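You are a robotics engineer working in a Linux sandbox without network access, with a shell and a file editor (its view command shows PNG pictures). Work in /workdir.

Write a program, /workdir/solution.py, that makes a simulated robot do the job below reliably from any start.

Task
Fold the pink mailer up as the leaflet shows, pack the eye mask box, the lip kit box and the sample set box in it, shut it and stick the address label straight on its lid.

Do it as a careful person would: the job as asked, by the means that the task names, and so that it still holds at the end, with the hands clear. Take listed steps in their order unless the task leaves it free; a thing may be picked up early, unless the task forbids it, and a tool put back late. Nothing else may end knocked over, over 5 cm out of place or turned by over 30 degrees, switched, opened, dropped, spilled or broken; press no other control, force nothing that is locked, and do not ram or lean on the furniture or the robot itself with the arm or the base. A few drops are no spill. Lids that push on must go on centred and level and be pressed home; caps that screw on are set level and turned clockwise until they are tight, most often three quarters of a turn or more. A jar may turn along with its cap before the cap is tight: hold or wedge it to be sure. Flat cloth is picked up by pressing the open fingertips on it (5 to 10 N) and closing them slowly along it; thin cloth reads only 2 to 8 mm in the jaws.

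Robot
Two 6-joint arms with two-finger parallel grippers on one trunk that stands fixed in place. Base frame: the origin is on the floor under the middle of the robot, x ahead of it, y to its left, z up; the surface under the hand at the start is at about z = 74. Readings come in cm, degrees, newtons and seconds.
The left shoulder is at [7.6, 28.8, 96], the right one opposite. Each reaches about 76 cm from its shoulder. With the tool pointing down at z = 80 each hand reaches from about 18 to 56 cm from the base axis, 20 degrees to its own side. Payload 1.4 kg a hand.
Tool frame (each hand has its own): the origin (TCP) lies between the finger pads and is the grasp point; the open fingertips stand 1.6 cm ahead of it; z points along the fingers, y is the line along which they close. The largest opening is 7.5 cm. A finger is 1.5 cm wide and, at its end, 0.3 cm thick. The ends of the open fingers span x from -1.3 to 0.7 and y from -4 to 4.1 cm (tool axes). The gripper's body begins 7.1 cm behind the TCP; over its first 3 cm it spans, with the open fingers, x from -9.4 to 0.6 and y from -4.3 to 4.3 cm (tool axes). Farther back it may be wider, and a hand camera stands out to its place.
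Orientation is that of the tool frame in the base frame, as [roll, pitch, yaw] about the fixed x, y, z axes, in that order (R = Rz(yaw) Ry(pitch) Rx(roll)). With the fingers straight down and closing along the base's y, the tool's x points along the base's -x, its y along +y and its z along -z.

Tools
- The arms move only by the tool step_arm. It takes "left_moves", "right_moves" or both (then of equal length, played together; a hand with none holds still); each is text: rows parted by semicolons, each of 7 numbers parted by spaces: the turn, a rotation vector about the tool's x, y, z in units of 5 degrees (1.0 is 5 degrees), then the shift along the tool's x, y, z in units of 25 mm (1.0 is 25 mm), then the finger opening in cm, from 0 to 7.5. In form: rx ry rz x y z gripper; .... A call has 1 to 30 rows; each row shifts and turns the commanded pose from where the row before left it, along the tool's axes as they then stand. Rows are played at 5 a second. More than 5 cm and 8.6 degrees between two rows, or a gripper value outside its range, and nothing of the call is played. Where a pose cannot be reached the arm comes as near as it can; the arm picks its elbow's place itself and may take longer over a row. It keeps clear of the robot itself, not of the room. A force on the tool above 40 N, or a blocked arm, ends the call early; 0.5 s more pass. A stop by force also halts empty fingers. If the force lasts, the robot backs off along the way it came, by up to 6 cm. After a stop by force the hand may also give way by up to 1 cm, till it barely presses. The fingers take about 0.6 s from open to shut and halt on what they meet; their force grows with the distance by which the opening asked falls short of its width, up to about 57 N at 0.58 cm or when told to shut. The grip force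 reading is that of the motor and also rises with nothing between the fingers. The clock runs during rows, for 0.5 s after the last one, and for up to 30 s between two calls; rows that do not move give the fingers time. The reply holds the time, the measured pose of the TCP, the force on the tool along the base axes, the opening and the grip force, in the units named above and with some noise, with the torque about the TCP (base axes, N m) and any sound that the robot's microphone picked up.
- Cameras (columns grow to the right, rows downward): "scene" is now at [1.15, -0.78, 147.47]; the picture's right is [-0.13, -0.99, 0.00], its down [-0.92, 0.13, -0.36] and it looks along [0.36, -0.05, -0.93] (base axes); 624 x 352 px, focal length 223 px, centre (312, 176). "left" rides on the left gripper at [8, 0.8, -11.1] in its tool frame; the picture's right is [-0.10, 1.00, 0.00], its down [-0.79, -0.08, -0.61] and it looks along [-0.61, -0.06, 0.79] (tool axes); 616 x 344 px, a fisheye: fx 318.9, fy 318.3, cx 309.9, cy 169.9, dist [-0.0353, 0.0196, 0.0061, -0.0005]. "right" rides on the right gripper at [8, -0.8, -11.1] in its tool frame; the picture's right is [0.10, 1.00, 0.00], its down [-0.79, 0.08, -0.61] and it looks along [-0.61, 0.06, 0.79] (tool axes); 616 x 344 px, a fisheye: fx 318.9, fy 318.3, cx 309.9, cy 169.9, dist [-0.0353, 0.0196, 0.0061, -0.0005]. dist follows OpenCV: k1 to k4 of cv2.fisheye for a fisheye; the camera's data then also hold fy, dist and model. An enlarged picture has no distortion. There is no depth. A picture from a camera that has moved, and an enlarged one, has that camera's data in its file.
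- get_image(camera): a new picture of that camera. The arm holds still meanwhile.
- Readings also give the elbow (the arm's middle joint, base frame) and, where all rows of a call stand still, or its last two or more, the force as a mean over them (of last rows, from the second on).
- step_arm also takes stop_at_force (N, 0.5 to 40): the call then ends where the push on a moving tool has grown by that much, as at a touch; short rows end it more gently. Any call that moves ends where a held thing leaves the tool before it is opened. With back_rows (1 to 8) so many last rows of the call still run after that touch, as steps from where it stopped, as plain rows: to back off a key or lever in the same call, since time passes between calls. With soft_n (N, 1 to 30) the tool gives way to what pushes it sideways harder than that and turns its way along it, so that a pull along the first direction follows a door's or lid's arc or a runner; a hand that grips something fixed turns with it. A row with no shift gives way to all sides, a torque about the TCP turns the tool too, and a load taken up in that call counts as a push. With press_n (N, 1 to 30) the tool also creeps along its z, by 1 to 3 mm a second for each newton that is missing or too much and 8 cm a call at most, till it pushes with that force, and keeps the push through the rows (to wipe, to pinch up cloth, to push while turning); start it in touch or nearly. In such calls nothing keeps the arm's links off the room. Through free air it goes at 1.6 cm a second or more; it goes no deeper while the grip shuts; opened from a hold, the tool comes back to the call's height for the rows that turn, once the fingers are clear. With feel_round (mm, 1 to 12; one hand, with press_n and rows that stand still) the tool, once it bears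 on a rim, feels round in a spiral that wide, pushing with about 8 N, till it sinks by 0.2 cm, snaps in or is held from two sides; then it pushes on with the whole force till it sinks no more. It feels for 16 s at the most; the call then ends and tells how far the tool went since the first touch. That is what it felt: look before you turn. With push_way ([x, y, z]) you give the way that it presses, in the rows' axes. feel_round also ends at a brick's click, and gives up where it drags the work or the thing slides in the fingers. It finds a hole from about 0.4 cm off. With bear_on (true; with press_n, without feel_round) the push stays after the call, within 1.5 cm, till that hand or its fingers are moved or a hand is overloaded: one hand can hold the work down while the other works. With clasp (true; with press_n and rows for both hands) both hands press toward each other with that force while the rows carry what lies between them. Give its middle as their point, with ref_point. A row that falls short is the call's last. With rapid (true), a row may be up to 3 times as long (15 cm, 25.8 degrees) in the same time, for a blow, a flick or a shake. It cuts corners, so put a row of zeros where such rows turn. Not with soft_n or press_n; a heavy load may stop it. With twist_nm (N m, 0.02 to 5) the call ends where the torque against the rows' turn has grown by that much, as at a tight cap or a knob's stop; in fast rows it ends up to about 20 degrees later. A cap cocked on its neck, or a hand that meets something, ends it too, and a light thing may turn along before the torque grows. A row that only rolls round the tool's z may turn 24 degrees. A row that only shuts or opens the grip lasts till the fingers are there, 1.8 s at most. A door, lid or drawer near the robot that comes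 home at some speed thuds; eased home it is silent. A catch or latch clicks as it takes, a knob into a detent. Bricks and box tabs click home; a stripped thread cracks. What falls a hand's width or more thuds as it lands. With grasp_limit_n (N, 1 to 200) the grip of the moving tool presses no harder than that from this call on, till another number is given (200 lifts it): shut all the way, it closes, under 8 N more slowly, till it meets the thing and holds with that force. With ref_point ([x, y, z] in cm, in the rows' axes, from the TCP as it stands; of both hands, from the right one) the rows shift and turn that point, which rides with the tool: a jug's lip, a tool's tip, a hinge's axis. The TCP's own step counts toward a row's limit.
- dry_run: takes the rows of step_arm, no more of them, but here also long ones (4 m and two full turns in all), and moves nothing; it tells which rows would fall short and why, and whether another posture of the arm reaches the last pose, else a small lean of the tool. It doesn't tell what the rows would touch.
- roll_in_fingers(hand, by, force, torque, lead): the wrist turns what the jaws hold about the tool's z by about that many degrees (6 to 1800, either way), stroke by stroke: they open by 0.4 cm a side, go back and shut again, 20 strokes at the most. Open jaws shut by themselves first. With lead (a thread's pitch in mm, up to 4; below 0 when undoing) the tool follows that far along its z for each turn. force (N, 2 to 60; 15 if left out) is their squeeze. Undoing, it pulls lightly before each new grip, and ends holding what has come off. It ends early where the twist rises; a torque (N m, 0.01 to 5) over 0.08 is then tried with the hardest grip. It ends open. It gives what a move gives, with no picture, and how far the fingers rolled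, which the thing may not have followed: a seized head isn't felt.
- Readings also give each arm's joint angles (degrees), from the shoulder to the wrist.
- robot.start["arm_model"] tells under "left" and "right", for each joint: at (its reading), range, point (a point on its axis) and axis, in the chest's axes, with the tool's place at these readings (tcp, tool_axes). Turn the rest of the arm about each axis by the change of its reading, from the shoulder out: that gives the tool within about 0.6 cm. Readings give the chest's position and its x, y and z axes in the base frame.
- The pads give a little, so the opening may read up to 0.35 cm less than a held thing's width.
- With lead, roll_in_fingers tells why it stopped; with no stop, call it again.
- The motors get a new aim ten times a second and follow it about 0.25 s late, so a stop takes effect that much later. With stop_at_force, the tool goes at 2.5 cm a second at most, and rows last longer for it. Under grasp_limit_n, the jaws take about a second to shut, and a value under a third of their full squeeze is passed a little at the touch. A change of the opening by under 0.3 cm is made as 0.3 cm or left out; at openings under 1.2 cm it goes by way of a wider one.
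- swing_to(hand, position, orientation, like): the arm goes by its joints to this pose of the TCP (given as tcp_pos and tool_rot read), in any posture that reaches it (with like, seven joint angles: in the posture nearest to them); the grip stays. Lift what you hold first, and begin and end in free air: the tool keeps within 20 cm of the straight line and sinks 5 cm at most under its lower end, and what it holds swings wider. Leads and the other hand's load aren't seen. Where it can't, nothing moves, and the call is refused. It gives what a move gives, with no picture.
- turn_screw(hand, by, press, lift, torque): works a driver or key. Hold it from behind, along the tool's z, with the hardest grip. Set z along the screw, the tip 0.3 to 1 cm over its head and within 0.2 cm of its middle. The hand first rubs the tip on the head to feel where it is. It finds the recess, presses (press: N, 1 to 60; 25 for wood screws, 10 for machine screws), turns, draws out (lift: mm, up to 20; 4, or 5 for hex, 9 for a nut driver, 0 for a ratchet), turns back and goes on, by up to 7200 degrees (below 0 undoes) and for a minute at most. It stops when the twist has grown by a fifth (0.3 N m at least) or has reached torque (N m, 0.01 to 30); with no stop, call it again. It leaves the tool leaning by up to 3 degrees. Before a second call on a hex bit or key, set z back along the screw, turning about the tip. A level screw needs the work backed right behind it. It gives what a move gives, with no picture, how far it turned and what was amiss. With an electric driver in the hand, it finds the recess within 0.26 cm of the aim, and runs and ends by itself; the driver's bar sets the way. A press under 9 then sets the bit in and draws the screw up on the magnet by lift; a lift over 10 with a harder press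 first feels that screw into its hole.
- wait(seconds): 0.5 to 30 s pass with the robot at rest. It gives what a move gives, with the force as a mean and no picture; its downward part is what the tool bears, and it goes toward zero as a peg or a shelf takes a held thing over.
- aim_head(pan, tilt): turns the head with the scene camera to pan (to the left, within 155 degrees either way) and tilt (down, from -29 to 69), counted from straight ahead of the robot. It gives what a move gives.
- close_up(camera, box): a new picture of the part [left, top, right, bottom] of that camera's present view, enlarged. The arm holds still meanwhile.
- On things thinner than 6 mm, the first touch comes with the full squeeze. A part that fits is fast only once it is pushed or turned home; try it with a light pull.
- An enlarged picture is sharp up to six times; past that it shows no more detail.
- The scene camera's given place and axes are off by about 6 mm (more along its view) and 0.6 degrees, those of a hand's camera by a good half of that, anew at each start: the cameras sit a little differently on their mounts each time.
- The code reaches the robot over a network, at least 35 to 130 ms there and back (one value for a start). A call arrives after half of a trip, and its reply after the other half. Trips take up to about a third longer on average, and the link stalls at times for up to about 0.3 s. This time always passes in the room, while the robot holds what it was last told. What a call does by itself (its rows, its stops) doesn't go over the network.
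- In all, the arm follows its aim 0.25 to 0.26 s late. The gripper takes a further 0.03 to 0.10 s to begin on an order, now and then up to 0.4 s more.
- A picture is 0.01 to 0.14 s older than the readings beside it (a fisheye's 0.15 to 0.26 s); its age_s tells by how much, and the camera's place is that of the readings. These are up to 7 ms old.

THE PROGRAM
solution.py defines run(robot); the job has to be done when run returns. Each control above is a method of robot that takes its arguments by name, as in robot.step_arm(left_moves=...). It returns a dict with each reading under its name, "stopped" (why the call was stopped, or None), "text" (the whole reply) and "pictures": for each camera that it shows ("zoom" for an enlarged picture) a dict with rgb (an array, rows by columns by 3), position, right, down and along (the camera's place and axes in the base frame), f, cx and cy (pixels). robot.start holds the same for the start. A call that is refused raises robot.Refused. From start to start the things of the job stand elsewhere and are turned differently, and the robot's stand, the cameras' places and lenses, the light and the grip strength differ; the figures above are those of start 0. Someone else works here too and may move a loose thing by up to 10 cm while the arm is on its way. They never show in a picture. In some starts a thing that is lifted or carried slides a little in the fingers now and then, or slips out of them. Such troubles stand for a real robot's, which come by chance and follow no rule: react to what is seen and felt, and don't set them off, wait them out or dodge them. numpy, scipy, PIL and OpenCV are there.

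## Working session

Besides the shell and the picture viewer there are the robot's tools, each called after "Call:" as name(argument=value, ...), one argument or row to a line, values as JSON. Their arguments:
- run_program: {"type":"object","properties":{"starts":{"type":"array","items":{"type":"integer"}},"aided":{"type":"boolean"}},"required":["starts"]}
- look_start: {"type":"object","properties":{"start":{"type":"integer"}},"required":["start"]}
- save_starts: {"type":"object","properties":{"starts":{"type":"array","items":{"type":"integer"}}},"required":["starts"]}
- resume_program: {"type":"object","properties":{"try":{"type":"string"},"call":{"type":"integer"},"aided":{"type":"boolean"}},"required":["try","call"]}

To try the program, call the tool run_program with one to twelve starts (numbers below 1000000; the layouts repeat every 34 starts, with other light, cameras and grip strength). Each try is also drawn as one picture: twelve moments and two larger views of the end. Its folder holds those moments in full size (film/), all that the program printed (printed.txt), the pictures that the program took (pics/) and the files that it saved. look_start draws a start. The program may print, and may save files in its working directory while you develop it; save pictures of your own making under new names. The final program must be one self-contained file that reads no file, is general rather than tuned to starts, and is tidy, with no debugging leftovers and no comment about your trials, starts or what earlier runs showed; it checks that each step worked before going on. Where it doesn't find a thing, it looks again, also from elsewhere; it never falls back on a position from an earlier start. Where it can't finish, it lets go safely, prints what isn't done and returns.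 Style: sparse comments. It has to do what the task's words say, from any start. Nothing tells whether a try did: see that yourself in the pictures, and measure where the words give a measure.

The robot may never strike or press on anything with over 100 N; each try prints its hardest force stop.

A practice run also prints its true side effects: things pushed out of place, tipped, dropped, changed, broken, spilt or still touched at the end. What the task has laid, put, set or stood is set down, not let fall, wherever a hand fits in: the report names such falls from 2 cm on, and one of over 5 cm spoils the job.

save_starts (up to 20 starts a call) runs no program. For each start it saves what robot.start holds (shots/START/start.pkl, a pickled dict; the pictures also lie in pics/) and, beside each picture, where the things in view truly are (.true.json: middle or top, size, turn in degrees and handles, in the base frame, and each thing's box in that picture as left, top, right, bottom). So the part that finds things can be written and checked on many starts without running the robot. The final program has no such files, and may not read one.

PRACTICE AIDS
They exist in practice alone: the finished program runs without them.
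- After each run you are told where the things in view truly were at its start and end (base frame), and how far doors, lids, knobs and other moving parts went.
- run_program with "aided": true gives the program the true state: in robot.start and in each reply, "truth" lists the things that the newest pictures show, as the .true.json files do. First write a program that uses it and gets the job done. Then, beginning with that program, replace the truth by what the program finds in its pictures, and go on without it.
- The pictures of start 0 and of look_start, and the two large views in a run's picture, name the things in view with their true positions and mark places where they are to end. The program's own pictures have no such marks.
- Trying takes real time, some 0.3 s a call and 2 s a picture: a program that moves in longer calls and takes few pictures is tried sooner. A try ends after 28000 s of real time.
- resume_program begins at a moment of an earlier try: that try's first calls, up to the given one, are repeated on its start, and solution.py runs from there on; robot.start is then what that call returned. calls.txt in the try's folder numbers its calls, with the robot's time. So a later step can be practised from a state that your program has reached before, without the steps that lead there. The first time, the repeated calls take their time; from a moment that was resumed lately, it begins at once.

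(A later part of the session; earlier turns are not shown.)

```bash
cd /workdir && cat src/e_fit.py src/e_gcartons.py src/e_hlabel.py src/e_iroom.py
```

```text
Matches = namedtuple("Matches", "panel points normal offset scale plain tried")


def edge_matches(view, m, reach):
    """The model's visible edges and how far from them (px) the picture shows them, within reach (cm)."""
    k = EDGES[:, 0].astype(int)
    Rs, ts = m.Rs[k], m.ts[k]
    facing = np.sign(((view.eye - ts) * Rs[:, :, 2]).sum(1))
    points = np.einsum("nij,nj->ni", Rs, np.c_[EDGES[:, 1:3], CARD / 2 * (1 + facing)]) + ts
    outward = np.einsum("nij,nj->ni", Rs[:, :, :2], EDGES[:, 3:5])
    sight = points - view.eye
    dist = np.linalg.norm(sight, axis=1)
    across = np.cross(sight, np.cross(outward, Rs[:, :, 2]))
    across *= (np.sign((across * outward).sum(1)) / (np.linalg.norm(across, axis=1) + 1e-9))[:, None]
    ok = view.sees(points) & (np.abs((Rs[:, :, 2] * sight).sum(1)) > 0.12 * dist)
    ok &= m.first_hit(view.eye, points - 0.15 * outward, k)[1] > 1 - 0.25 / dist
    ok &= np.maximum(*[m.first_hit(view.eye, points + s * across, k)[0] for s in (0.35, 0.7)]) < 0
    if not ok.any():
        return None
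    k, points, across, dist = k[ok], points[ok], across[ok], dist[ok]
    px = view.px(points)
    along = view.px(points + 0.1 * np.cross(outward, Rs[:, :, 2])[ok]) - px
    normal = along[:, ::-1] * (1, -1) / (np.linalg.norm(along, axis=1)[:, None] + 1e-9)
    normal *= np.sign((normal * (view.px(points + 0.1 * across) - px)).sum(1))[:, None]
    scale = view.pic["f"] / dist
    span = np.clip(reach * scale, 2.5, 45)[:, None]
    steps = np.arange(-int(span.max()) - 6, int(span.max()) + 7)
    line = px[:, None] + steps[None, :, None] * normal[:, None]
    red, light = view.sample(view.red, line), view.sample(view.light, line)
    inside = (line > 0).all(2) & (line < view.size - 1).all(2)
    s = steps[4:-4]
    slope = red[:, 3:-5] - red[:, 5:-3]
    good = (red[:, :-8] - red[:, 8:] > 0.14) & (np.abs(light[:, :-8] - light[:, 8:]) < 0.45)
    good &= (np.abs(s) <= span) & inside[:, :-8] & inside[:, 8:]
    score = np.where(good, slope * np.exp(-0.5 * (s / span) ** 2), 0)
    row, j = np.arange(len(k)), np.clip(score.argmax(1), 1, len(s) - 2)
    a, b, c = slope[row, j - 1], slope[row, j], slope[row, j + 1]
    found = (score[row, j] > 0.03) & (b >= a) & (b >= c)
    offset = s[j] + np.clip(0.5 * (a - c) / np.minimum(a - 2 * b + c, -1e-6), -0.5, 0.5)
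    plain = ~view.hidden(points)
    return Matches(k[found], points[found], normal[found], offset[found], scale[found], plain[found], plain.sum())


def fingertip(view, k):
    """Where a hand's camera shows the end of an open finger against the pink card, or None."""
    p, R = view.arm.true_pose(view.q)
    x, y = np.round(view.px(p + R @ V(0.6, k * 3.9, 1.62))).astype(int) - 28
    patch = cv2.resize(view.rgb[y:y + 56, x:x + 56, 0], None, fx=4, fy=4, interpolation=cv2.INTER_CUBIC)
    finger, ground = np.percentile(patch[-24:], 15), np.median(patch[:40])
    if np.percentile(view.red[y:y + 20, x + 8:x + 48], 5) < 0.15:
        return None
    count, labels, stats, _ = cv2.connectedComponentsWithStats((patch < (finger + ground) / 2).astype(np.uint8))
    if count < 2 or ground < 1.7 * finger:
        return None
    rows, columns = np.nonzero(labels == 1 + stats[1:, cv2.CC_STAT_AREA].argmax())
    top = rows.min()
    end = columns[rows < top + 12]
    around = patch[max(0, top - 40):max(1, top - 12), max(0, end.min() - 24):end.max() + 24]
    if top < 30 or rows.max() < len(patch) - 1 or np.ptp(end) > 48 or around.min() < 0.8 * ground:
        return None
    return V(x, y) + (V(end.mean(), top) - 1.5) / 4


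def calibrate_camera(arm, views):
    """Fit the hand camera's mount to the fingertips: the arm's errors and their information matrix."""
    info = np.diag(arm.SPREAD ** -2.0)
    seen = {k: [px for px in (fingertip(view, k) for view in views) if px is not None] for k in (-1, 1)}
    seen = {k: np.median(px, 0) for k, px in seen.items() if px}
    if not seen:
        return arm.error, info

    def misses(error):
        views[0].place(error)
        p, R = arm.true_pose(views[0].q, error)
        return np.concatenate([views[0].px(p + R @ V(0.6, k * 3.9, 1.62)) - px for k, px in seen.items()])

    miss = misses(arm.error)
    J = np.stack([misses(arm.error + 0.1 * e) - miss for e in np.eye(len(info))], 1) / 0.1
    info = info + J.T @ J
    return arm.error - np.linalg.solve(info, J.T @ miss), info


Fit = namedtuple("Fit", "mailer share count spread")


def fit_mailer(views, start, shift=1.5, spin=4.0, free=None, priors=None, lift=0.0,
               reaches=(2.5, 1.8, 1.2, 0.8, 0.5, 0.35)):
    """Fit the mailer's pose and its free creases {name: spread} to the views.

    With priors {arm or None: (mean, information)}, the calibration of those cameras is fitted too.
    """
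    free, priors = free or {}, priors or {}
    creases = [NAMES.index(name) for name in free]
    slips = [V(.1, .1, .1, .2, .2, .2) if view.arm else V(.03, .03, .03, .02, .02, .02) for view in views]
    spread = np.r_[shift, shift, 0.03 + lift, 0.1 + 4 * lift, 0.1 + 4 * lift, spin, list(free.values()), np.concatenate(slips)]
    own, first, blocks = 6 + len(free), len(spread), {}
    for key, (mean, _) in priors.items():
        blocks[key], first = slice(first, first + len(mean)), first + len(mean)
    info, x = np.zeros((first, first)), np.zeros(first)
    info[:len(spread), :len(spread)] = np.diag(spread ** -2.0)
    for key, block in blocks.items():
        info[block, block] = priors[key][1]
    camera = [view.pose_jacobian(priors[view.arm][0]) if view.arm in priors else None for view in views]

    def state():
        for i, view in enumerate(views):
            error = priors[view.arm][0] + x[blocks[view.arm]] if view.arm in priors else None
            view.place(error, x[own + 6 * i:own + 6 * i + 6])
        angles = {name: start[name] + change for name, change in zip(free, x[6:])}
        return Mailer(turn(x[3:6]) @ start.R, start.t + x[:3], {**start.angles, **angles})

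    for reach in reaches:
        m, rows, found = state(), [], []
        for i, view in enumerate(views):
            e = edge_matches(view, m, reach)
            if not e or not len(e.panel):
                continue
            g = view.gradient(e.points, e.normal)
            J = np.zeros((len(g), len(x)))
            J[:, :6] = np.c_[g, np.radians(np.cross(e.points - m.t, g))]
            for j, c in enumerate(creases):
                J[:, 6 + j] = np.radians(np.cross(e.points - m.pivots[c], g) @ m.axes[c]) * CARRIES[c, e.panel]
            J[:, own + 6 * i:own + 6 * i + 6] = moved = -np.c_[g, np.radians(np.cross(e.points - view.eye, g))]
            if camera[i] is not None:
                J[:, blocks[view.arm]] = moved @ camera[i]
            rows.append(J)
            found.append((e.offset, e.scale, e.plain, [e.tried]))
        if not rows:
            return Fit(start, 0.0, 0, dict(free))
        J = np.vstack(rows)
        offset, scale, plain, tried = map(np.concatenate, zip(*found))
        step = np.zeros(len(x))
        for _ in range(6):
            weight = 1 / (1 + ((offset - J @ step) / np.maximum(0.35 * reach * scale, 1.2)) ** 2) ** 2
            weight /= 1.5 ** 2 + (0.12 * scale) ** 2
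            H = J.T @ (J * weight[:, None]) + info
            step = np.linalg.solve(H, J.T @ (weight * offset) - info @ x)
        x += step
    m = state()
    for key, block in blocks.items():
        if key:
            key.error = priors[key][0] + x[block]
        else:
            views[0].rig.head_error = priors[key][0] + x[block]
    close = np.abs(offset - J @ step) < np.maximum(1.5, 0.15 * scale)
    return Fit(m, (close & plain).sum() / max(tried.sum(), 20), int(close.sum()), dict(zip(free, np.sqrt(np.diag(np.linalg.inv(H)))[6:])))


class Plan:
    """The view warped onto a level plane, as seen from straight above."""

    def __init__(self, view, z, x_range, y_range, step):
        xs, ys = np.arange(*x_range, step), np.arange(*y_range, step)
        self.origin, self.step = V(xs[0], ys[0]), step
        self.points = np.stack([*np.meshgrid(xs, ys), np.full((len(ys), len(xs)), z)], -1)
        self.seen = view.sees(self.points, 1)
        px = view.px(self.points)
        self.red, self.blue, self.light = (view.sample(image, px) for image in (view.red, view.blue, view.light))

    def xy(self, cell):
        return self.origin + self.step * np.asarray(cell, float)


def table_colour(view):
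    plan = Plan(view, TABLE, (25, 60), (-45, 30), 1.0)
    grey = plan.seen & (np.abs(plan.red) < 0.2) & (np.abs(plan.blue) < 0.25) & (plan.light > 4.2)
    return [np.median(image[grey]) for image in (plan.red, plan.blue, plan.light)]


def pinkness(view):
    """1 where the picture shows pink card, -1 where it shows something else and 0 where it is too dark to tell."""
    red, blue, light = table_colour(view)
    pink = (view.red - red > 0.2) & (view.red - red < 0.9) & (view.blue - blue > -0.08)
    return np.where(pink, 1, np.where(view.light > light - 0.5, -1, 0)).astype(np.float32)


def find_blank(view):
    """Coarse pose of the flat blank and the share of it that shows pink."""
    plan = Plan(view, TABLE + CARD, (-10, 100), (-65, 70), 0.5)
    evidence = view.sample(pinkness(view), view.px(plan.points)) * plan.seen
    grid = np.stack(np.meshgrid(*[np.arange(-31, 31.1, 0.5)] * 2), -1)
    best = (-np.inf,)
    for yaw in range(-180, 180, 3):
        shape = (panel_at(grid @ rz(yaw)[:2, :2]) >= 0).astype(np.float32)
        _, score, _, cell = cv2.minMaxLoc(cv2.matchTemplate(evidence, shape, cv2.TM_CCORR))
        best = max(best, (score / shape.sum(), *(plan.xy(cell) + 31), yaw))
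    return Mailer.lying(*best[1:]), best[0]


class Silhouette:
    """Rates a mailer by the pink that it covers (cm2) and by the corrugated cut edges that it runs along (cm)."""

    def __init__(self, view, m):
        self.view, depth = view, np.linalg.norm(m.centre - view.eye)
        evidence = cv2.resize(pinkness(view), None, fx=0.5, fy=0.5, interpolation=cv2.INTER_AREA)
        rays = view.rays(np.stack(np.meshgrid(*[np.arange(0, n, 8) + 4 for n in view.size]), -1))
        behind = cv2.resize(np.uint8(view.hidden(view.eye + 1.2 * depth * rays)), evidence.shape[::-1])
        self.evidence = np.where((behind > 0) & (evidence < 0), 0, evidence) * (2 * depth / view.pic["f"]) ** 2
        grey, kernel = np.log(view.pic["rgb"].mean(-1, dtype=np.float32) + 20), np.ones((5, 5), np.uint8)
        dashes = [cv2.dilate(cv2.morphologyEx(grey, op, kernel), kernel[:3, :3]) for op in (cv2.MORPH_TOPHAT, cv2.MORPH_BLACKHAT)]
        self.dashes = cv2.GaussianBlur(np.clip(np.minimum(*dashes) / 0.15 - 0.4, 0, 1), (0, 0), 1.2)

    def cover(self, outlines):
        mask = np.zeros(self.evidence.shape, np.uint8)
        for outline in np.split(np.round(4 * self.view.px(outlines)).astype(np.int32), CORNERS[1:-1]):
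            cv2.fillPoly(mask, [outline], 1, shift=3)
        return self.evidence[mask > 0].sum()

    def cuts(self, m, crease):
        edges = EDGES[(EDGES[:, 5] < 0) & CARRIES[NAMES.index(crease), EDGES[:, 0].astype(int)]]
        k, eye = edges[:, 0].astype(int), self.view.eye
        points = np.einsum("nij,nj->ni", m.Rs[k], np.c_[edges[:, 1:3], np.full(len(k), CARD / 2)]) + m.ts[k]
        facing = (np.einsum("nij,nj->ni", m.Rs[k, :, :2], edges[:, 3:5]) * (eye - points)).sum(1) > 15
        shown = facing & self.view.sees(points) & (m.first_hit(eye, points, k)[1] > 0.995)
        return 0.6 * self.view.sample(self.dashes, self.view.px(points)[None])[0] @ shown

    def best_angle(self, m, crease, spread):
        """The mailer with that crease at its likeliest angle."""
        def score(change):
            bent = m.bent(**{crease: m[crease] + change})
            return 0.3 * self.cover(bent.outlines()) + 2 * self.cuts(bent, crease) - 0.4 * (change / spread) ** 2

        return m.bent(**{crease: m[crease] + max(np.linspace(-3.5, 3.5, 29) * spread, key=score)})

    def best_place(self, m):
        """The mailer shifted and turned on the table till it covers the pink best."""
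        corners, x = m.outlines() - m.centre, np.zeros(3)
        for step, count in ((3.5, 3), (1.6, 2), (0.7, 2)):
            x = max(x + step * np.mgrid[[slice(-count, count + 1)] * 3].reshape(3, -1).T * (1, 1, 3.5),
                    key=lambda x: self.cover(m.centre + V(*x[:2], 0) + corners @ rz(x[2]).T))
        return m.placed(m.centre + V(*x[:2], 0), rz(x[2]) @ m.R)


def fit_creases(views, m, shift, spin, free, lift):
    """Fit the mailer, and again from where a scan in the first view puts its looser creases."""
    fit = fit_mailer(views, m, shift, spin, free, lift=lift)
    loose = [name for name in NAMES if free.get(name, 0) >= 4]
    if not loose:
        return fit
    silhouette, m = Silhouette(views[0], m), Mailer(fit.mailer.R, fit.mailer.t, m.angles)
    for name in loose:
        m = silhouette.best_angle(m, name, free[name])
    return fit_mailer(views, m, shift, spin, {name: min(spread, 3) for name, spread in free.items()}, lift=lift, reaches=(1.2, 0.8, 0.5, 0.35))


class Carton(namedtuple("Carton", "name centre yaw")):
    """One of the boxes to pack; its yaw is that of its long side."""
    # size; colour as log red and log blue over green, beyond the table's; tolerance; least brightness
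    KINDS = {"eye mask box": (V(9.2, 5.2, 1.6), V(-0.42, 0.01), V(0.25, 0.25), -0.9),
             "lip kit box": (V(8.2, 4.2, 1.7), V(0.9, 0.05), V(0.43, 0.3), -1.6),
             "sample set box": (V(7.0, 4.6, 1.7), V(0.065, -0.125), V(0.08, 0.07), -0.3)}

    @property
    def size(self):
        return self.KINDS[self.name][0]

    @property
    def block(self):
        return Block(self.centre, rz(self.yaw), self.size / 2)

    def points(self, shares):
        return self.centre + (np.asarray(shares) * self.size / 2) @ rz(self.yaw).T

    def rim(self):
        return self.points([(a, b, 0) for a in np.linspace(-1, 1, 7) for b in np.linspace(-1, 1, 5)])


def find_carton(view, name, base=TABLE, near=None, reach=14.0):
    """The carton standing at the level base and how well (up to 1) it matches the picture."""
    size, colour, tolerance, darkest = Carton.KINDS[name]
    top = base + size[2]
    ranges = ((12, 76), (-64, 26)) if near is None else [(c - reach - 7, c + reach + 7) for c in near[:2]]
    plan = Plan(view, top, *ranges, 0.4)
    red, blue, light = table_colour(view)
    off = np.hypot((plan.red - red - colour[0]) / tolerance[0], (plan.blue - blue - colour[1]) / tolerance[1])
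    like = np.clip(3 * (1 - off), -1, 1)
    like[plan.light - light < darkest] = -1
    like[~plan.seen | ((plan.light - light < -0.6) & (like < 0))] = 0
    like = like.astype(np.float32)
    grid = np.stack(np.meshgrid(*[np.arange(-7.2, 7.3, 0.4)] * 2), -1)
    best = (-np.inf,)
    for yaw in range(0, 180, 9):
        beyond = (np.abs(grid @ rz(yaw)[:2, :2]) - size[:2] / 2).max(-1)
        shape = (beyond < 0) / (beyond < 0).sum() - 0.5 * (np.abs(beyond - 1.6) < 0.5) / (np.abs(beyond - 1.6) < 0.5).sum()
        _, score, _, cell = cv2.minMaxLoc(cv2.matchTemplate(like, shape.astype(np.float32), cv2.TM_CCORR))
        best = max(best, (score, *(plan.xy(cell) + 7.2), yaw))
    close = np.linalg.norm(plan.points[..., :2] - best[1:3], axis=-1) < 8
    points, like = plan.points[close], like[close]
    # The sides show too: a ray meets the carton if it does so at any depth.
    depths = points + (points - view.eye) * np.linspace(0, size[2], 4)[:, None, None] / (view.eye[2] - top)

    def outside(x):
        return (np.abs((depths[..., :2] - x[:2]) @ rz(10 * x[2])[:2, :2]) - size[:2] / 2).max(-1)

    start = V(*best[1:3], best[3] / 10)
    x = minimize(lambda x: like @ np.tanh(outside(x).min(0) / 0.35), start, method="Nelder-Mead",
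                 options=dict(initial_simplex=start + np.r_[[np.zeros(3)], 0.6 * np.eye(3)], xatol=0.02, fatol=0.1)).x
    inside, around = like[outside(x)[0] < -0.2] > 0, like[np.abs(outside(x).min(0) - 1) < 0.5] > 0
    share = inside.sum() / max(len(inside), 1) - around.sum() / max(len(around), 1)
    return Carton(name, V(*x[:2], base + size[2] / 2), 10 * x[2]), share


class Label(namedtuple("Label", "centre R")):
    """The address label; its own y runs from the end that overhangs the feeder to the other."""
    HALF = V(3.5, 4.75)
    HEIGHT = 7.5

    def __call__(self, x, y, z=0.0):
        return self.centre + self.R @ V(x, y, z)

    def raised(self, angle, y):
        """With its near end turned up about the line across it at y."""
        R = self.R @ rx(-angle)
        return Label(self(0, y) - R @ V(0, y, 0), R)

    def carried(self, before, after):
        return Label(*Pose(*self).carried(before, after)[:2])

    @property
    def blocks(self):
        """The feeder and the label on it."""
        return [Block(self(0, 3.55, -self.HEIGHT / 2), self.R, V(6, 5.9, self.HEIGHT / 2)),
                Block(self.centre, self.R, V(*self.HALF, 0.1))]


def find_label(view):
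    """Coarse pose of the white label on its dark feeder, and how well (up to 1) it matches."""
    plan = Plan(view, TABLE + Label.HEIGHT, (2, 72), (12, 78), 0.4)
    light = table_colour(view)[2]
    bright = cv2.morphologyEx(plan.light, cv2.MORPH_CLOSE, np.ones((3, 3), np.uint8))
    seen = plan.seen & ~view.hidden(plan.points)
    white = np.clip((bright - cv2.medianBlur(np.uint8(40 * bright), 51) / 40) / 0.15, 0.5, 1) * (seen & (bright > light - 0.3))
    white, dark = np.float32(white), np.float32(seen & (plan.light < light - 0.5))
    grid = np.stack(np.meshgrid(*[np.arange(-11.2, 11.3, 0.4)] * 2), -1)
    best = (-np.inf,)
    for yaw in range(-180, 180, 5):
        own = grid @ rz(yaw)[:2, :2]
        beyond = (np.abs(own) - Label.HALF).max(-1)
        parts = ((white, beyond < -0.3), (dark, (beyond > 0.4) & (np.abs(own - (0, 3.55)).max(-1) < 5.6)),
                 (seen - dark, (np.abs(own[..., 0]) > 6.6) & (np.abs(own[..., 0]) < 8) & (np.abs(own[..., 1] - 3.5) < 5)))
        shares = [cv2.matchTemplate(image, (shape / shape.sum()).astype(np.float32), cv2.TM_CCORR) for image, shape in parts]
        _, score, _, cell = cv2.minMaxLoc(shares[0] * shares[1] * np.minimum(0.6 + shares[2], 1))
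        best = max(best, (score, *(plan.xy(cell) + 11.2), yaw))
    return Label(V(*best[1:3], TABLE + Label.HEIGHT), rz(best[3])), best[0]


def fit_label(view, start, rise=0.05, reaches=(1.5, 1.0, 0.6, 0.3)):
    """Fit the label, within its plane, to its white outline: the label and the share of the outline found."""
    t = np.linspace(-0.9, 0.9, 16)
    own = np.vstack([np.c_[t, 0 * t + k, 0 * t, 0 * t + k] for k in (-1, 1)]
                    + [np.c_[0 * t + k, t, 0 * t + k, 0 * t] for k in (-1, 1)])
    rim, outward = np.c_[own[:, :2] * Label.HALF, 0 * own[:, 0]], np.c_[own[:, 2:], 0 * own[:, 0]]
    white = np.log(view.rgb.min(-1))
    label, x, info = start, np.zeros(4), np.diag(V(2, 2, rise, 8) ** -2.0)
    for reach in reaches:
        steps = np.arange(-reach - 0.3, reach + 0.31, 0.05)
        points = label.centre + (rim[:, None] + steps[:, None] * outward[:, None]) @ label.R.T
        line = view.sample(white, view.px(points))
        inside, outside, slope = line[:, :-12], line[:, 12:], line[:, 4:-8] - line[:, 8:-4]
        edge = (inside > np.percentile(line[:, :4], 70) - 0.3) & (inside - outside > 0.12)
        score = np.where(edge, slope, 0) * np.exp(-0.5 * (steps[6:-6] / reach) ** 2)
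        found = (score.max(1) > 0.04) & view.sees(points[:, -1])
        if found.sum() < 8:
            return start, 0.0
        offset = steps[6:-6][score.argmax(1)][found]
        sight = rim + (label.centre - view.eye) @ label.R
        J = np.c_[outward[:, :2], -(outward * sight).sum(1) / sight[:, 2], np.radians(np.cross(rim, outward)[:, 2])][found]
        step = np.zeros(4)
        for _ in range(6):
            weight = 100 / (1 + ((offset - J @ step) / (0.4 * reach)) ** 2) ** 2
            step = np.linalg.solve(J.T @ (J * weight[:, None]) + info, J.T @ (weight * offset) - info @ x)
        x += step
        label = Label(start(*x[:3]), start.R @ rz(x[3]))
    return label, (np.abs(offset - J @ step) < 0.2).mean() * found.mean()


def find_table(view):
    """The table top as a block, from the edges that run along and across it."""
    depth, width = 55.0, 119.0
    plan = Plan(view, TABLE, (22, 95), (-72, 88), 0.5)
    colour = np.stack([plan.light, 2 * plan.red, 2 * plan.blue], -1)

    def edges(strip, axis):
        change = np.median(np.roll(strip, 1, axis) - np.roll(strip, -1, axis), 1 - axis)
        return np.minimum(np.linalg.norm(change, axis=-1), 0.15)[1:-1]

    xs, ys = plan.points[0, 1:-1, 0], plan.points[1:-1, 0, 1]
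    across, right, left = edges(colour[70:170], 1), edges(colour[:, 16:86], 0), edges(colour[:, 6:46], 0)
    back = max(np.arange(60, 92, 0.5), key=lambda x: np.interp(x, xs, across) + 0.3 * np.interp(x - depth, xs, across, 0))
    side = max(np.arange(-70, -33, 0.5), key=lambda y: np.interp(y, ys, right) + np.interp(y + width, ys, left))
    return Block(V(back - depth / 2, side + width / 2, TABLE - 1), np.eye(3), V(depth / 2, width / 2, 1))


def find_leaflet(view, table):
    """The leaning leaflet as a block, and the share of its outline that shows brighter inside."""
    half = V(21, 14.85, 0.3)
    t = np.linspace(-0.9, 0.9, 12)
    own = np.vstack([np.c_[t, 0 * t + k, 0 * t, 0 * t + k] for k in (-1, 1)]
                    + [np.c_[0 * t + k, t, 0 * t + k, 0 * t] for k in (-1, 1)])
    corner = table.centre + table.half
    centres = corner + np.mgrid[-26:-3:0.7, -38:-12:0.7, 13.3:14].reshape(3, -1).T
    best = (-np.inf, None)
    for yaw in range(-110, -69, 2):
        R = rz(yaw) @ rx(60)
        inner, outer = (view.sample(view.light, view.px(centres[:, None] + (own[:, :2] * half[:2] + k * own[:, 2:]) @ R.T[:2]))
                        for k in (-0.55, 0.55))
        score = np.clip((inner - outer) / 0.15, -0.3, 1).mean(1)
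        best = max(best, (score.max(), Block(centres[score.argmax()], R, half)), key=lambda option: option[0])
    return best[::-1]
```

```bash
cd /workdir && cat src/f_job.py src/g_ashove.py src/g_cartons.py
```

```text
class Job:
    """The robot and what it knows of the things on the table."""

    def __init__(self, robot):
        self.rig = Rig(robot)
        self.rig.obstacles = self.obstacles
        self.left, self.right = self.rig.left, self.rig.right
        self.m = self.table = self.label = None
        self.wall, self.leaflet, self.cartons = [], [], {}
        self.shift, self.left_y = np.zeros(2), 0.0

    def fixtures(self):
        return self.wall + self.leaflet + (self.label.blocks if self.label else [])

    def things(self):
        return self.fixtures() + [carton.block for carton in self.cartons.values()]

    def obstacles(self):
        return self.things() + (self.m.blocks() if self.m else [])

    def arm(self, side):
        """The arm on that side of the mailer; +1 is its right."""
        return self.right if side > 0 else self.left

    def place(self, x, y, yaw):
        """The mailer at a working place, shifted clear of the things around."""
        return Mailer.lying(*(self.shift + (x, y)), yaw, self.m.angles)

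    def park(self, *arms):
        self.rig.move({arm: [arm.rest] for arm in arms})

    def spread_arms(self):
        self.rig.move({arm: [at(V(4, 58 * arm.side, 98), ori(95 * arm.side), 7.5).freely()] for arm in (self.left, self.right)})

    def views(self, centre, half):
        """Ever new views of a place: enlarged, past the spread arms, with the head turned, and from the hands."""
        rig = self.rig
        yield rig.scene_view(centre, half)
        self.spread_arms()
        yield rig.scene_view(centre, half)
        for pan in (25, -25, 0):
            rig.call("aim_head", pan=pan, tilt=62)
            yield rig.scene_view()
        arm = self.left if centre[1] > 0 else self.right
        for offset in ((0, 0), (-8, 12), (-8, -12)):
            spot = V(min(centre[0], 42), centre[1], TABLE + 26) + (*offset, 0)
            pose = at(spot, ori(bearing(spot - arm.points[0]), 20), 7.5)
            if arm.rate([pose], self.obstacles()) > 2:
                rig.go(arm, pose.freely(), pose)
                yield rig.hand_view(arm)

    def find(self, name, finder, centre, half, enough=0.6):
        for view in self.views(centre, half):
            thing, score = finder(view)
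            print("   find", name, round(score, 2))  #D
            if score > enough:
                return thing
        raise Failed(f"the {name} was not found")

    def look(self, free=None, arm=None, shift=1.0, spin=3.0, lift=0.0, half=32):
        """Fit the mailer and its free creases {name: spread} to new pictures; returns how far it has strayed."""
        known, middle = self.m, self.m.rim().mean(0)
        views = [self.rig.scene_view(middle, half)] + ([self.rig.hand_view(arm)] if arm else [])
        fit = fit_creases(views, known, shift, spin, free or {}, lift)
        if fit.share < 0.45:
            views[0] = self.rig.scene_view(middle, 45)
            other = fit_creases(views, Silhouette(views[0], known).best_place(known), 1.5, 4.0, free or {}, lift)
            fit = other if other.count > 1.25 * fit.count else fit
        self.m = fit.mailer
        seen(self, views, fit, known, free)  #D
        return np.linalg.norm(self.m.centre - known.centre) + abs(wrap(self.m.yaw - known.yaw)) / 6


def map_room(job, view):
    job.table = table = find_table(view)
    job.wall = [Block(table.centre + V(table.half[0] + 5, 0, 30), np.eye(3), V(5, 100, 40))]
    leaflet, share = find_leaflet(view, table)
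    if share > 0.5:
        foot = Block(leaflet.centre - 13.3 * Z + 2 * unit(leaflet.R[:, 1] * (1, 1, 0)), rz(bearing(leaflet.R[:, 0])), V(21, 9.7, 0.5))
        job.leaflet = [leaflet, foot]


def calibration_views(job, arm):
    """Pictures of the flat blank from several postures of the arm."""
    m, views = job.m, []
    spots = sorted((m(u, v) for u, v in ((0, 0), (0, 6), (0, 12), (0, 18), (10, 0), (-10, 0))),
                   key=lambda p: np.linalg.norm(p[:2] - (45, 0)))
    for heading, tilt, roll, height in ((15, 10, 0, 15), (75, 12, 0, 10), (45, 30, 55, 9)):
        R = ori(-arm.side * heading, tilt, -arm.side * roll)
        sight = R @ unit(V(-7.4, 0, 12.7))
        poses = (at(p + sight * height / sight[2], R, 7.5) for p in spots)
        pose = next((pose for pose in poses if arm.rate([pose], job.things(), arm.other.aim) > 0.5), None)
        if pose:
            job.rig.go(arm, pose.freely(), pose)
            views.append(job.rig.hand_view(arm))
    job.park(arm)
    return views


def survey(job):
    """Find everything on the table and calibrate the arms and the cameras against the flat blank."""
    rig = job.rig
    job.spread_arms()
    rig.call("aim_head", pan=0, tilt=62)
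    whole = rig.scene_view()
    map_room(job, whole)
    job.label = job.find("address label", find_label, V(38, 42, TABLE + Label.HEIGHT), 34)
    for name in Carton.KINDS:
        locate_carton(job, name)
    job.m = job.find("mailer", find_blank, V(40, 5, TABLE), 60)
    for _ in range(3):
        job.look(shift=1.5, spin=4.0, half=42)
        views = [rig.scene_view(), rig.scene_view(job.m(0, 7), 42)]
        priors = {None: (np.zeros(6), np.diag(rig.HEAD_SPREAD ** -2.0))}
        for arm in (job.right, job.left):
            own = calibration_views(job, arm)
            priors[arm] = calibrate_camera(arm, own)
            views += own
        # All pictures must show the blank at one place.
        if job.look(half=42) < 0.6:
            fit = fit_mailer(views, job.m, priors=priors)
            print("   calibrated", round(fit.share, 2), len(views), job.left.error[:6], job.right.error[:6])  #D
            if fit.share > 0.4:
                job.m = fit.mailer
                whole.place()
                map_room(job, whole)
                return
        rig.head_error, job.left.error, job.right.error = np.zeros(6), *np.zeros((2, len(Arm.SPREAD)))
        job.spread_arms()
    raise Failed("the cameras do not agree on the mailer's place")


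def apart(thing, other, spread=14.0):
    """How far apart two places of a thing are, counting its turn at the distance spread from its centre."""
    swing = np.radians(np.linalg.norm(rotvec(thing.R @ other.R.T)))
    return np.hypot(np.linalg.norm(thing.centre - other.centre), spread * swing)


def on_table(job, point, margin):
    return (np.abs(point - job.table.centre) < job.table.half - margin)[:2].all()


def finger_way(arm, points, blocks):
    """Poses of the closed fingertips along the points, or None where the arm cannot go there."""
    for tilt in (16, 26, 4):
        way = [at(p, ori(bearing(p - arm.points[0]), tilt), 0) for p in points]
        if arm.rate([way[0].moved(3 * Z), *way, way[-1].moved(3 * Z)], blocks, floor=1.0) > 1.0:
            return way
    return None


def shove(job, thing, goal, contacts, rim, spread, blocks):
    """One push with a fingertip that brings a thing nearer to the goal; returns the place it should then have.

    contacts are points on its sides with their outward normals; spread is the mean lever of its friction.
    """
    start, options = Block(thing.centre, thing.R, None), []
    margin = min(1.5, distance(blocks, rim).min() - 0.2)
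    for point, normal in contacts:
        spin = np.cross(normal, point - start.centre) / spread ** 2
        step = 2 / np.linalg.norm(np.cross(spin, point - start.centre) - normal)
        place, Q, tips = start, np.eye(3), [point + 2.2 * normal, point + 0.4 * normal]
        while len(tips) < 14 and distance(blocks, np.array(tips)).min() > 1.5:
            place = Block(place.centre - step * Q @ normal, turn(np.degrees(step * spin)) @ place.R, None)
            Q = place.R @ start.R.T
            tips = tips + [place.centre + Q @ (tips[1] - start.centre)]
            if distance(blocks, place.centre + (rim - start.centre) @ Q.T).min() < margin:
                break
            if on_table(job, place.centre, 8) and all(on_table(job, p, 1.5) for p in tips):
                options.append((apart(place, goal, spread), tips, place))
    for cost, tips, place in sorted(options, key=lambda option: option[0]):
        if cost > apart(start, goal, spread) - 0.4:
            break
        for arm in sorted((job.left, job.right), key=lambda arm: -arm.side * tips[-1][1]):
            way = finger_way(arm, tips[::-1], blocks)
            if way:
                way, press = way[::-1], -4 * Z * (tips[0][2] < TABLE + 0.5)
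                print("   shove", arm.name, tips[0], tips[-1], place.centre, round(bearing(place.R[:, 0])))  #D
                job.rig.go(arm, way[0].moved(4 * Z).freely(), way[0].moved(Z))
                job.rig.go(arm, *[pose.pushing(press) for pose in way], speed=1.2)
                job.rig.go(arm, way[-1].moved(0.5 * (way[-2].p - way[-1].p) + Z), way[-2].moved(5 * Z), arm.rest)
                return place
    return None


def locate_carton(job, name):
    job.cartons[name] = job.find(name, lambda view: find_carton(view, name), V(44, -27, TABLE), 48, 0.7)


def carton_way(job, carton, goal, vias=(), cant=np.eye(3)):
    """Poses from over a carton, by its grasp and the via points, to its goal; None where the arm cannot do it."""
    arm, opening = job.right, min(carton.size[1] + 2.2, 7.5)
    blocks = job.wall + job.m.blocks("lid", "tuck", "wingR", "outerR", "front")
    start, end = (c.points((0, 0, -1)) + 0.35 * Z for c in (carton, goal))
    stops = [start + 2.8 * Z, *(vias or [end + 2.8 * Z])]
    best = (0.0, None)
    for along, lean in [(along, lean) for along in (0, -2, 2) for lean in (15, 25, 5, 35, -8, 42, -20)]:
        def grasp(point, heading, grip=0, cant=np.eye(3)):
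            return at(point + along * rz(heading)[:, 0], cant @ ori(heading, lean), grip)

        for heading in carton.yaw + V(0, 180):
            first = grasp(start, heading, opening)
            begin = [first.back(4.5).moved(1.5 * Z), first]
            if arm.rate(begin) < 0:
                continue
            for change in wrap(goal.yaw - heading, 180) + V(0, 180, -180):
                way = begin + [grasp(stops[0] + t * (stops[1] - stops[0]), heading + t * change) for t in np.linspace(0, 1, 6)]
                way += [grasp(point, heading + change, 0, cant) for point in (*stops[2:], end)]
                room = min(arm.rate(way, blocks), 2.0) - abs(change) / 600 - abs(along) / 5
                best = max(best, (room + 0.7 if room > -0.5 and arm.rate(way) > 0.3 else 0, way), key=lambda option: option[0])
        if best[0] > 2.2:
            break
    return best[1]


def rake_carton(job, carton):
    """Drag a carton that cannot be grasped towards the middle of the arm's reach, with the fingertips behind or on it."""
    arm, out = job.right, unit((carton.centre - V(42, -32, 0)) * (1, 1, 0))
    behind = carton.points((0, 0, -1)) + (((carton.rim() - carton.centre) @ out).max() + 2.3) * out + 0.4 * Z
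    for short, tilt in [(short, tilt) for short in range(9) for tilt in (42, 16, -12)]:
        pose = at(behind - short * out, ori(bearing(behind - arm.points[0]), tilt), 3.5)
        way = [pose.moved(3.5 * Z), pose, pose.moved(-9 * out), pose.moved(-8 * out + 6 * Z)]
        if arm.rate(way, job.wall) > 0.5:
            job.rig.go(arm, way[0].freely(), *way[1:], speed=1.5)
            return


def move_carton(job, name, goal, *route):
    """Set a carton down at its goal; False if it has to be looked for again."""
    rig, arm, carton = job.rig, job.right, job.cartons[name]
    for _ in range(3):
        way = carton_way(job, carton, goal, *route)
        if not way:
            print("   RAKE", carton)  #D
            rake_carton(job, carton)
            return False
        rig.go(arm, way[0].freely(), way[0], way[0])
        found, share = find_carton(rig.hand_view(arm), name, TABLE, carton.centre)
        print("   carton", carton.centre, round(carton.yaw), found.centre, round(found.yaw), round(share, 2))  #D
        if share < 0.5:
            return False
        moved = np.linalg.norm(found.centre - carton.centre) > 2 or abs(wrap(found.yaw - carton.yaw, 180)) > 12
        job.cartons[name] = carton = found
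        if not moved:
            break
    way = carton_way(job, carton, goal, *route)
    if moved or not way:
        return False

    def held():
        print("   held", arm.opening, carton.size[1], rig.reply["right_gripper_force"])  #D
        return abs(arm.opening - carton.size[1] + 0.1) < 0.6

    rig.go(arm, way[1].moved(2.8 * Z), way[1], speed=1.5)
    rig.go(arm, *[way[1].opened(0)] * 6, grasp_limit_n=12)
    for part in (way[2:-1], [way[-1].moved(0.5 * Z)]):
        if not held():
            rig.grip(arm, way[0].grip)
            rig.go(arm, arm.goal.moved(3 * Z))
            return False
        rig.go(arm, *part, speed=2)
    rest, free = way[-1].moved(-0.15 * Z), carton.size[1] + 1.6
    rig.go(arm, rest, speed=0.4)
    rig.go(arm, *[rest.opened(free)] * 3, way[-2].opened(free).back(0 if route else 3), grasp_limit_n=200)
    job.cartons[name], share = find_carton(rig.hand_view(arm), name, goal.centre[2] - goal.size[2] / 2, goal.centre, 5)
    print("   set down", job.cartons[name].centre - goal.centre, round(wrap(job.cartons[name].yaw - goal.yaw, 180)), round(share, 2))  #D
    return share > 0.45


def parking_place(job, carton, limit):
    """A free spot on the table to the right of the limit, or None."""
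    low = job.table.centre - job.table.half
    others = [other.block for other in job.cartons.values() if other.name != carton.name] + job.m.blocks()
    for y in np.arange(limit - carton.size[1] / 2 - 1, low[1] + 3.5, -1.5):
        for x in np.arange(max(low[0] + 6, 30), 57):
            spot = Carton(carton.name, V(x, y, TABLE + carton.size[2] / 2), 0.0)
            if distance(others, spot.rim()).min() > 2.5 and np.hypot(x - 6, y + 30) < 52:
                return spot
    return None


def clear_cartons(job):
    """Put the cartons that lie where the blank will be folded aside."""
    limit = min(job.left_y - 25, job.shift[1] - (29 if abs(wrap(job.m.yaw + 100)) < 50 else 33))
    for name in sorted(job.cartons, key=lambda name: job.cartons[name].centre[1]):
        for _ in range(4):
            carton = job.cartons[name]
            spot = carton.rim()[:, 1].max() > limit + 0.5 and parking_place(job, carton, limit)
            if not spot or move_carton(job, name, spot):
                break
            job.park(job.right)
            locate_carton(job, name)


def pack(job):
    """Stack the cartons in the middle of the mailer, the largest first."""
    level = TABLE + CARD
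    for name, (size, *_) in Carton.KINDS.items():
        for _ in range(5):
            job.park(job.right)
            job.look(dict(lid=2, wingL=4, wingR=6, tuck=2))
            locate_carton(job, name)
            m = job.m
            goal = Carton(name, V(*m(0, 0.3)[:2], level + size[2] / 2 + 0.3), m.yaw)
            packed = move_carton(job, name, goal, [m(23, -2, 3.5), m(18, -1, 9), m(0, -0.2, 9)], turn(6 * m.R[:, 0]))
            job.rig.go(job.right, job.right.goal.moved(2 * Z - 5 * m.R[:, 1]))
            if packed:
                break
        else:
            raise Failed(f"the {name} could not be packed")
        del job.cartons[name]
        level += size[2]
```

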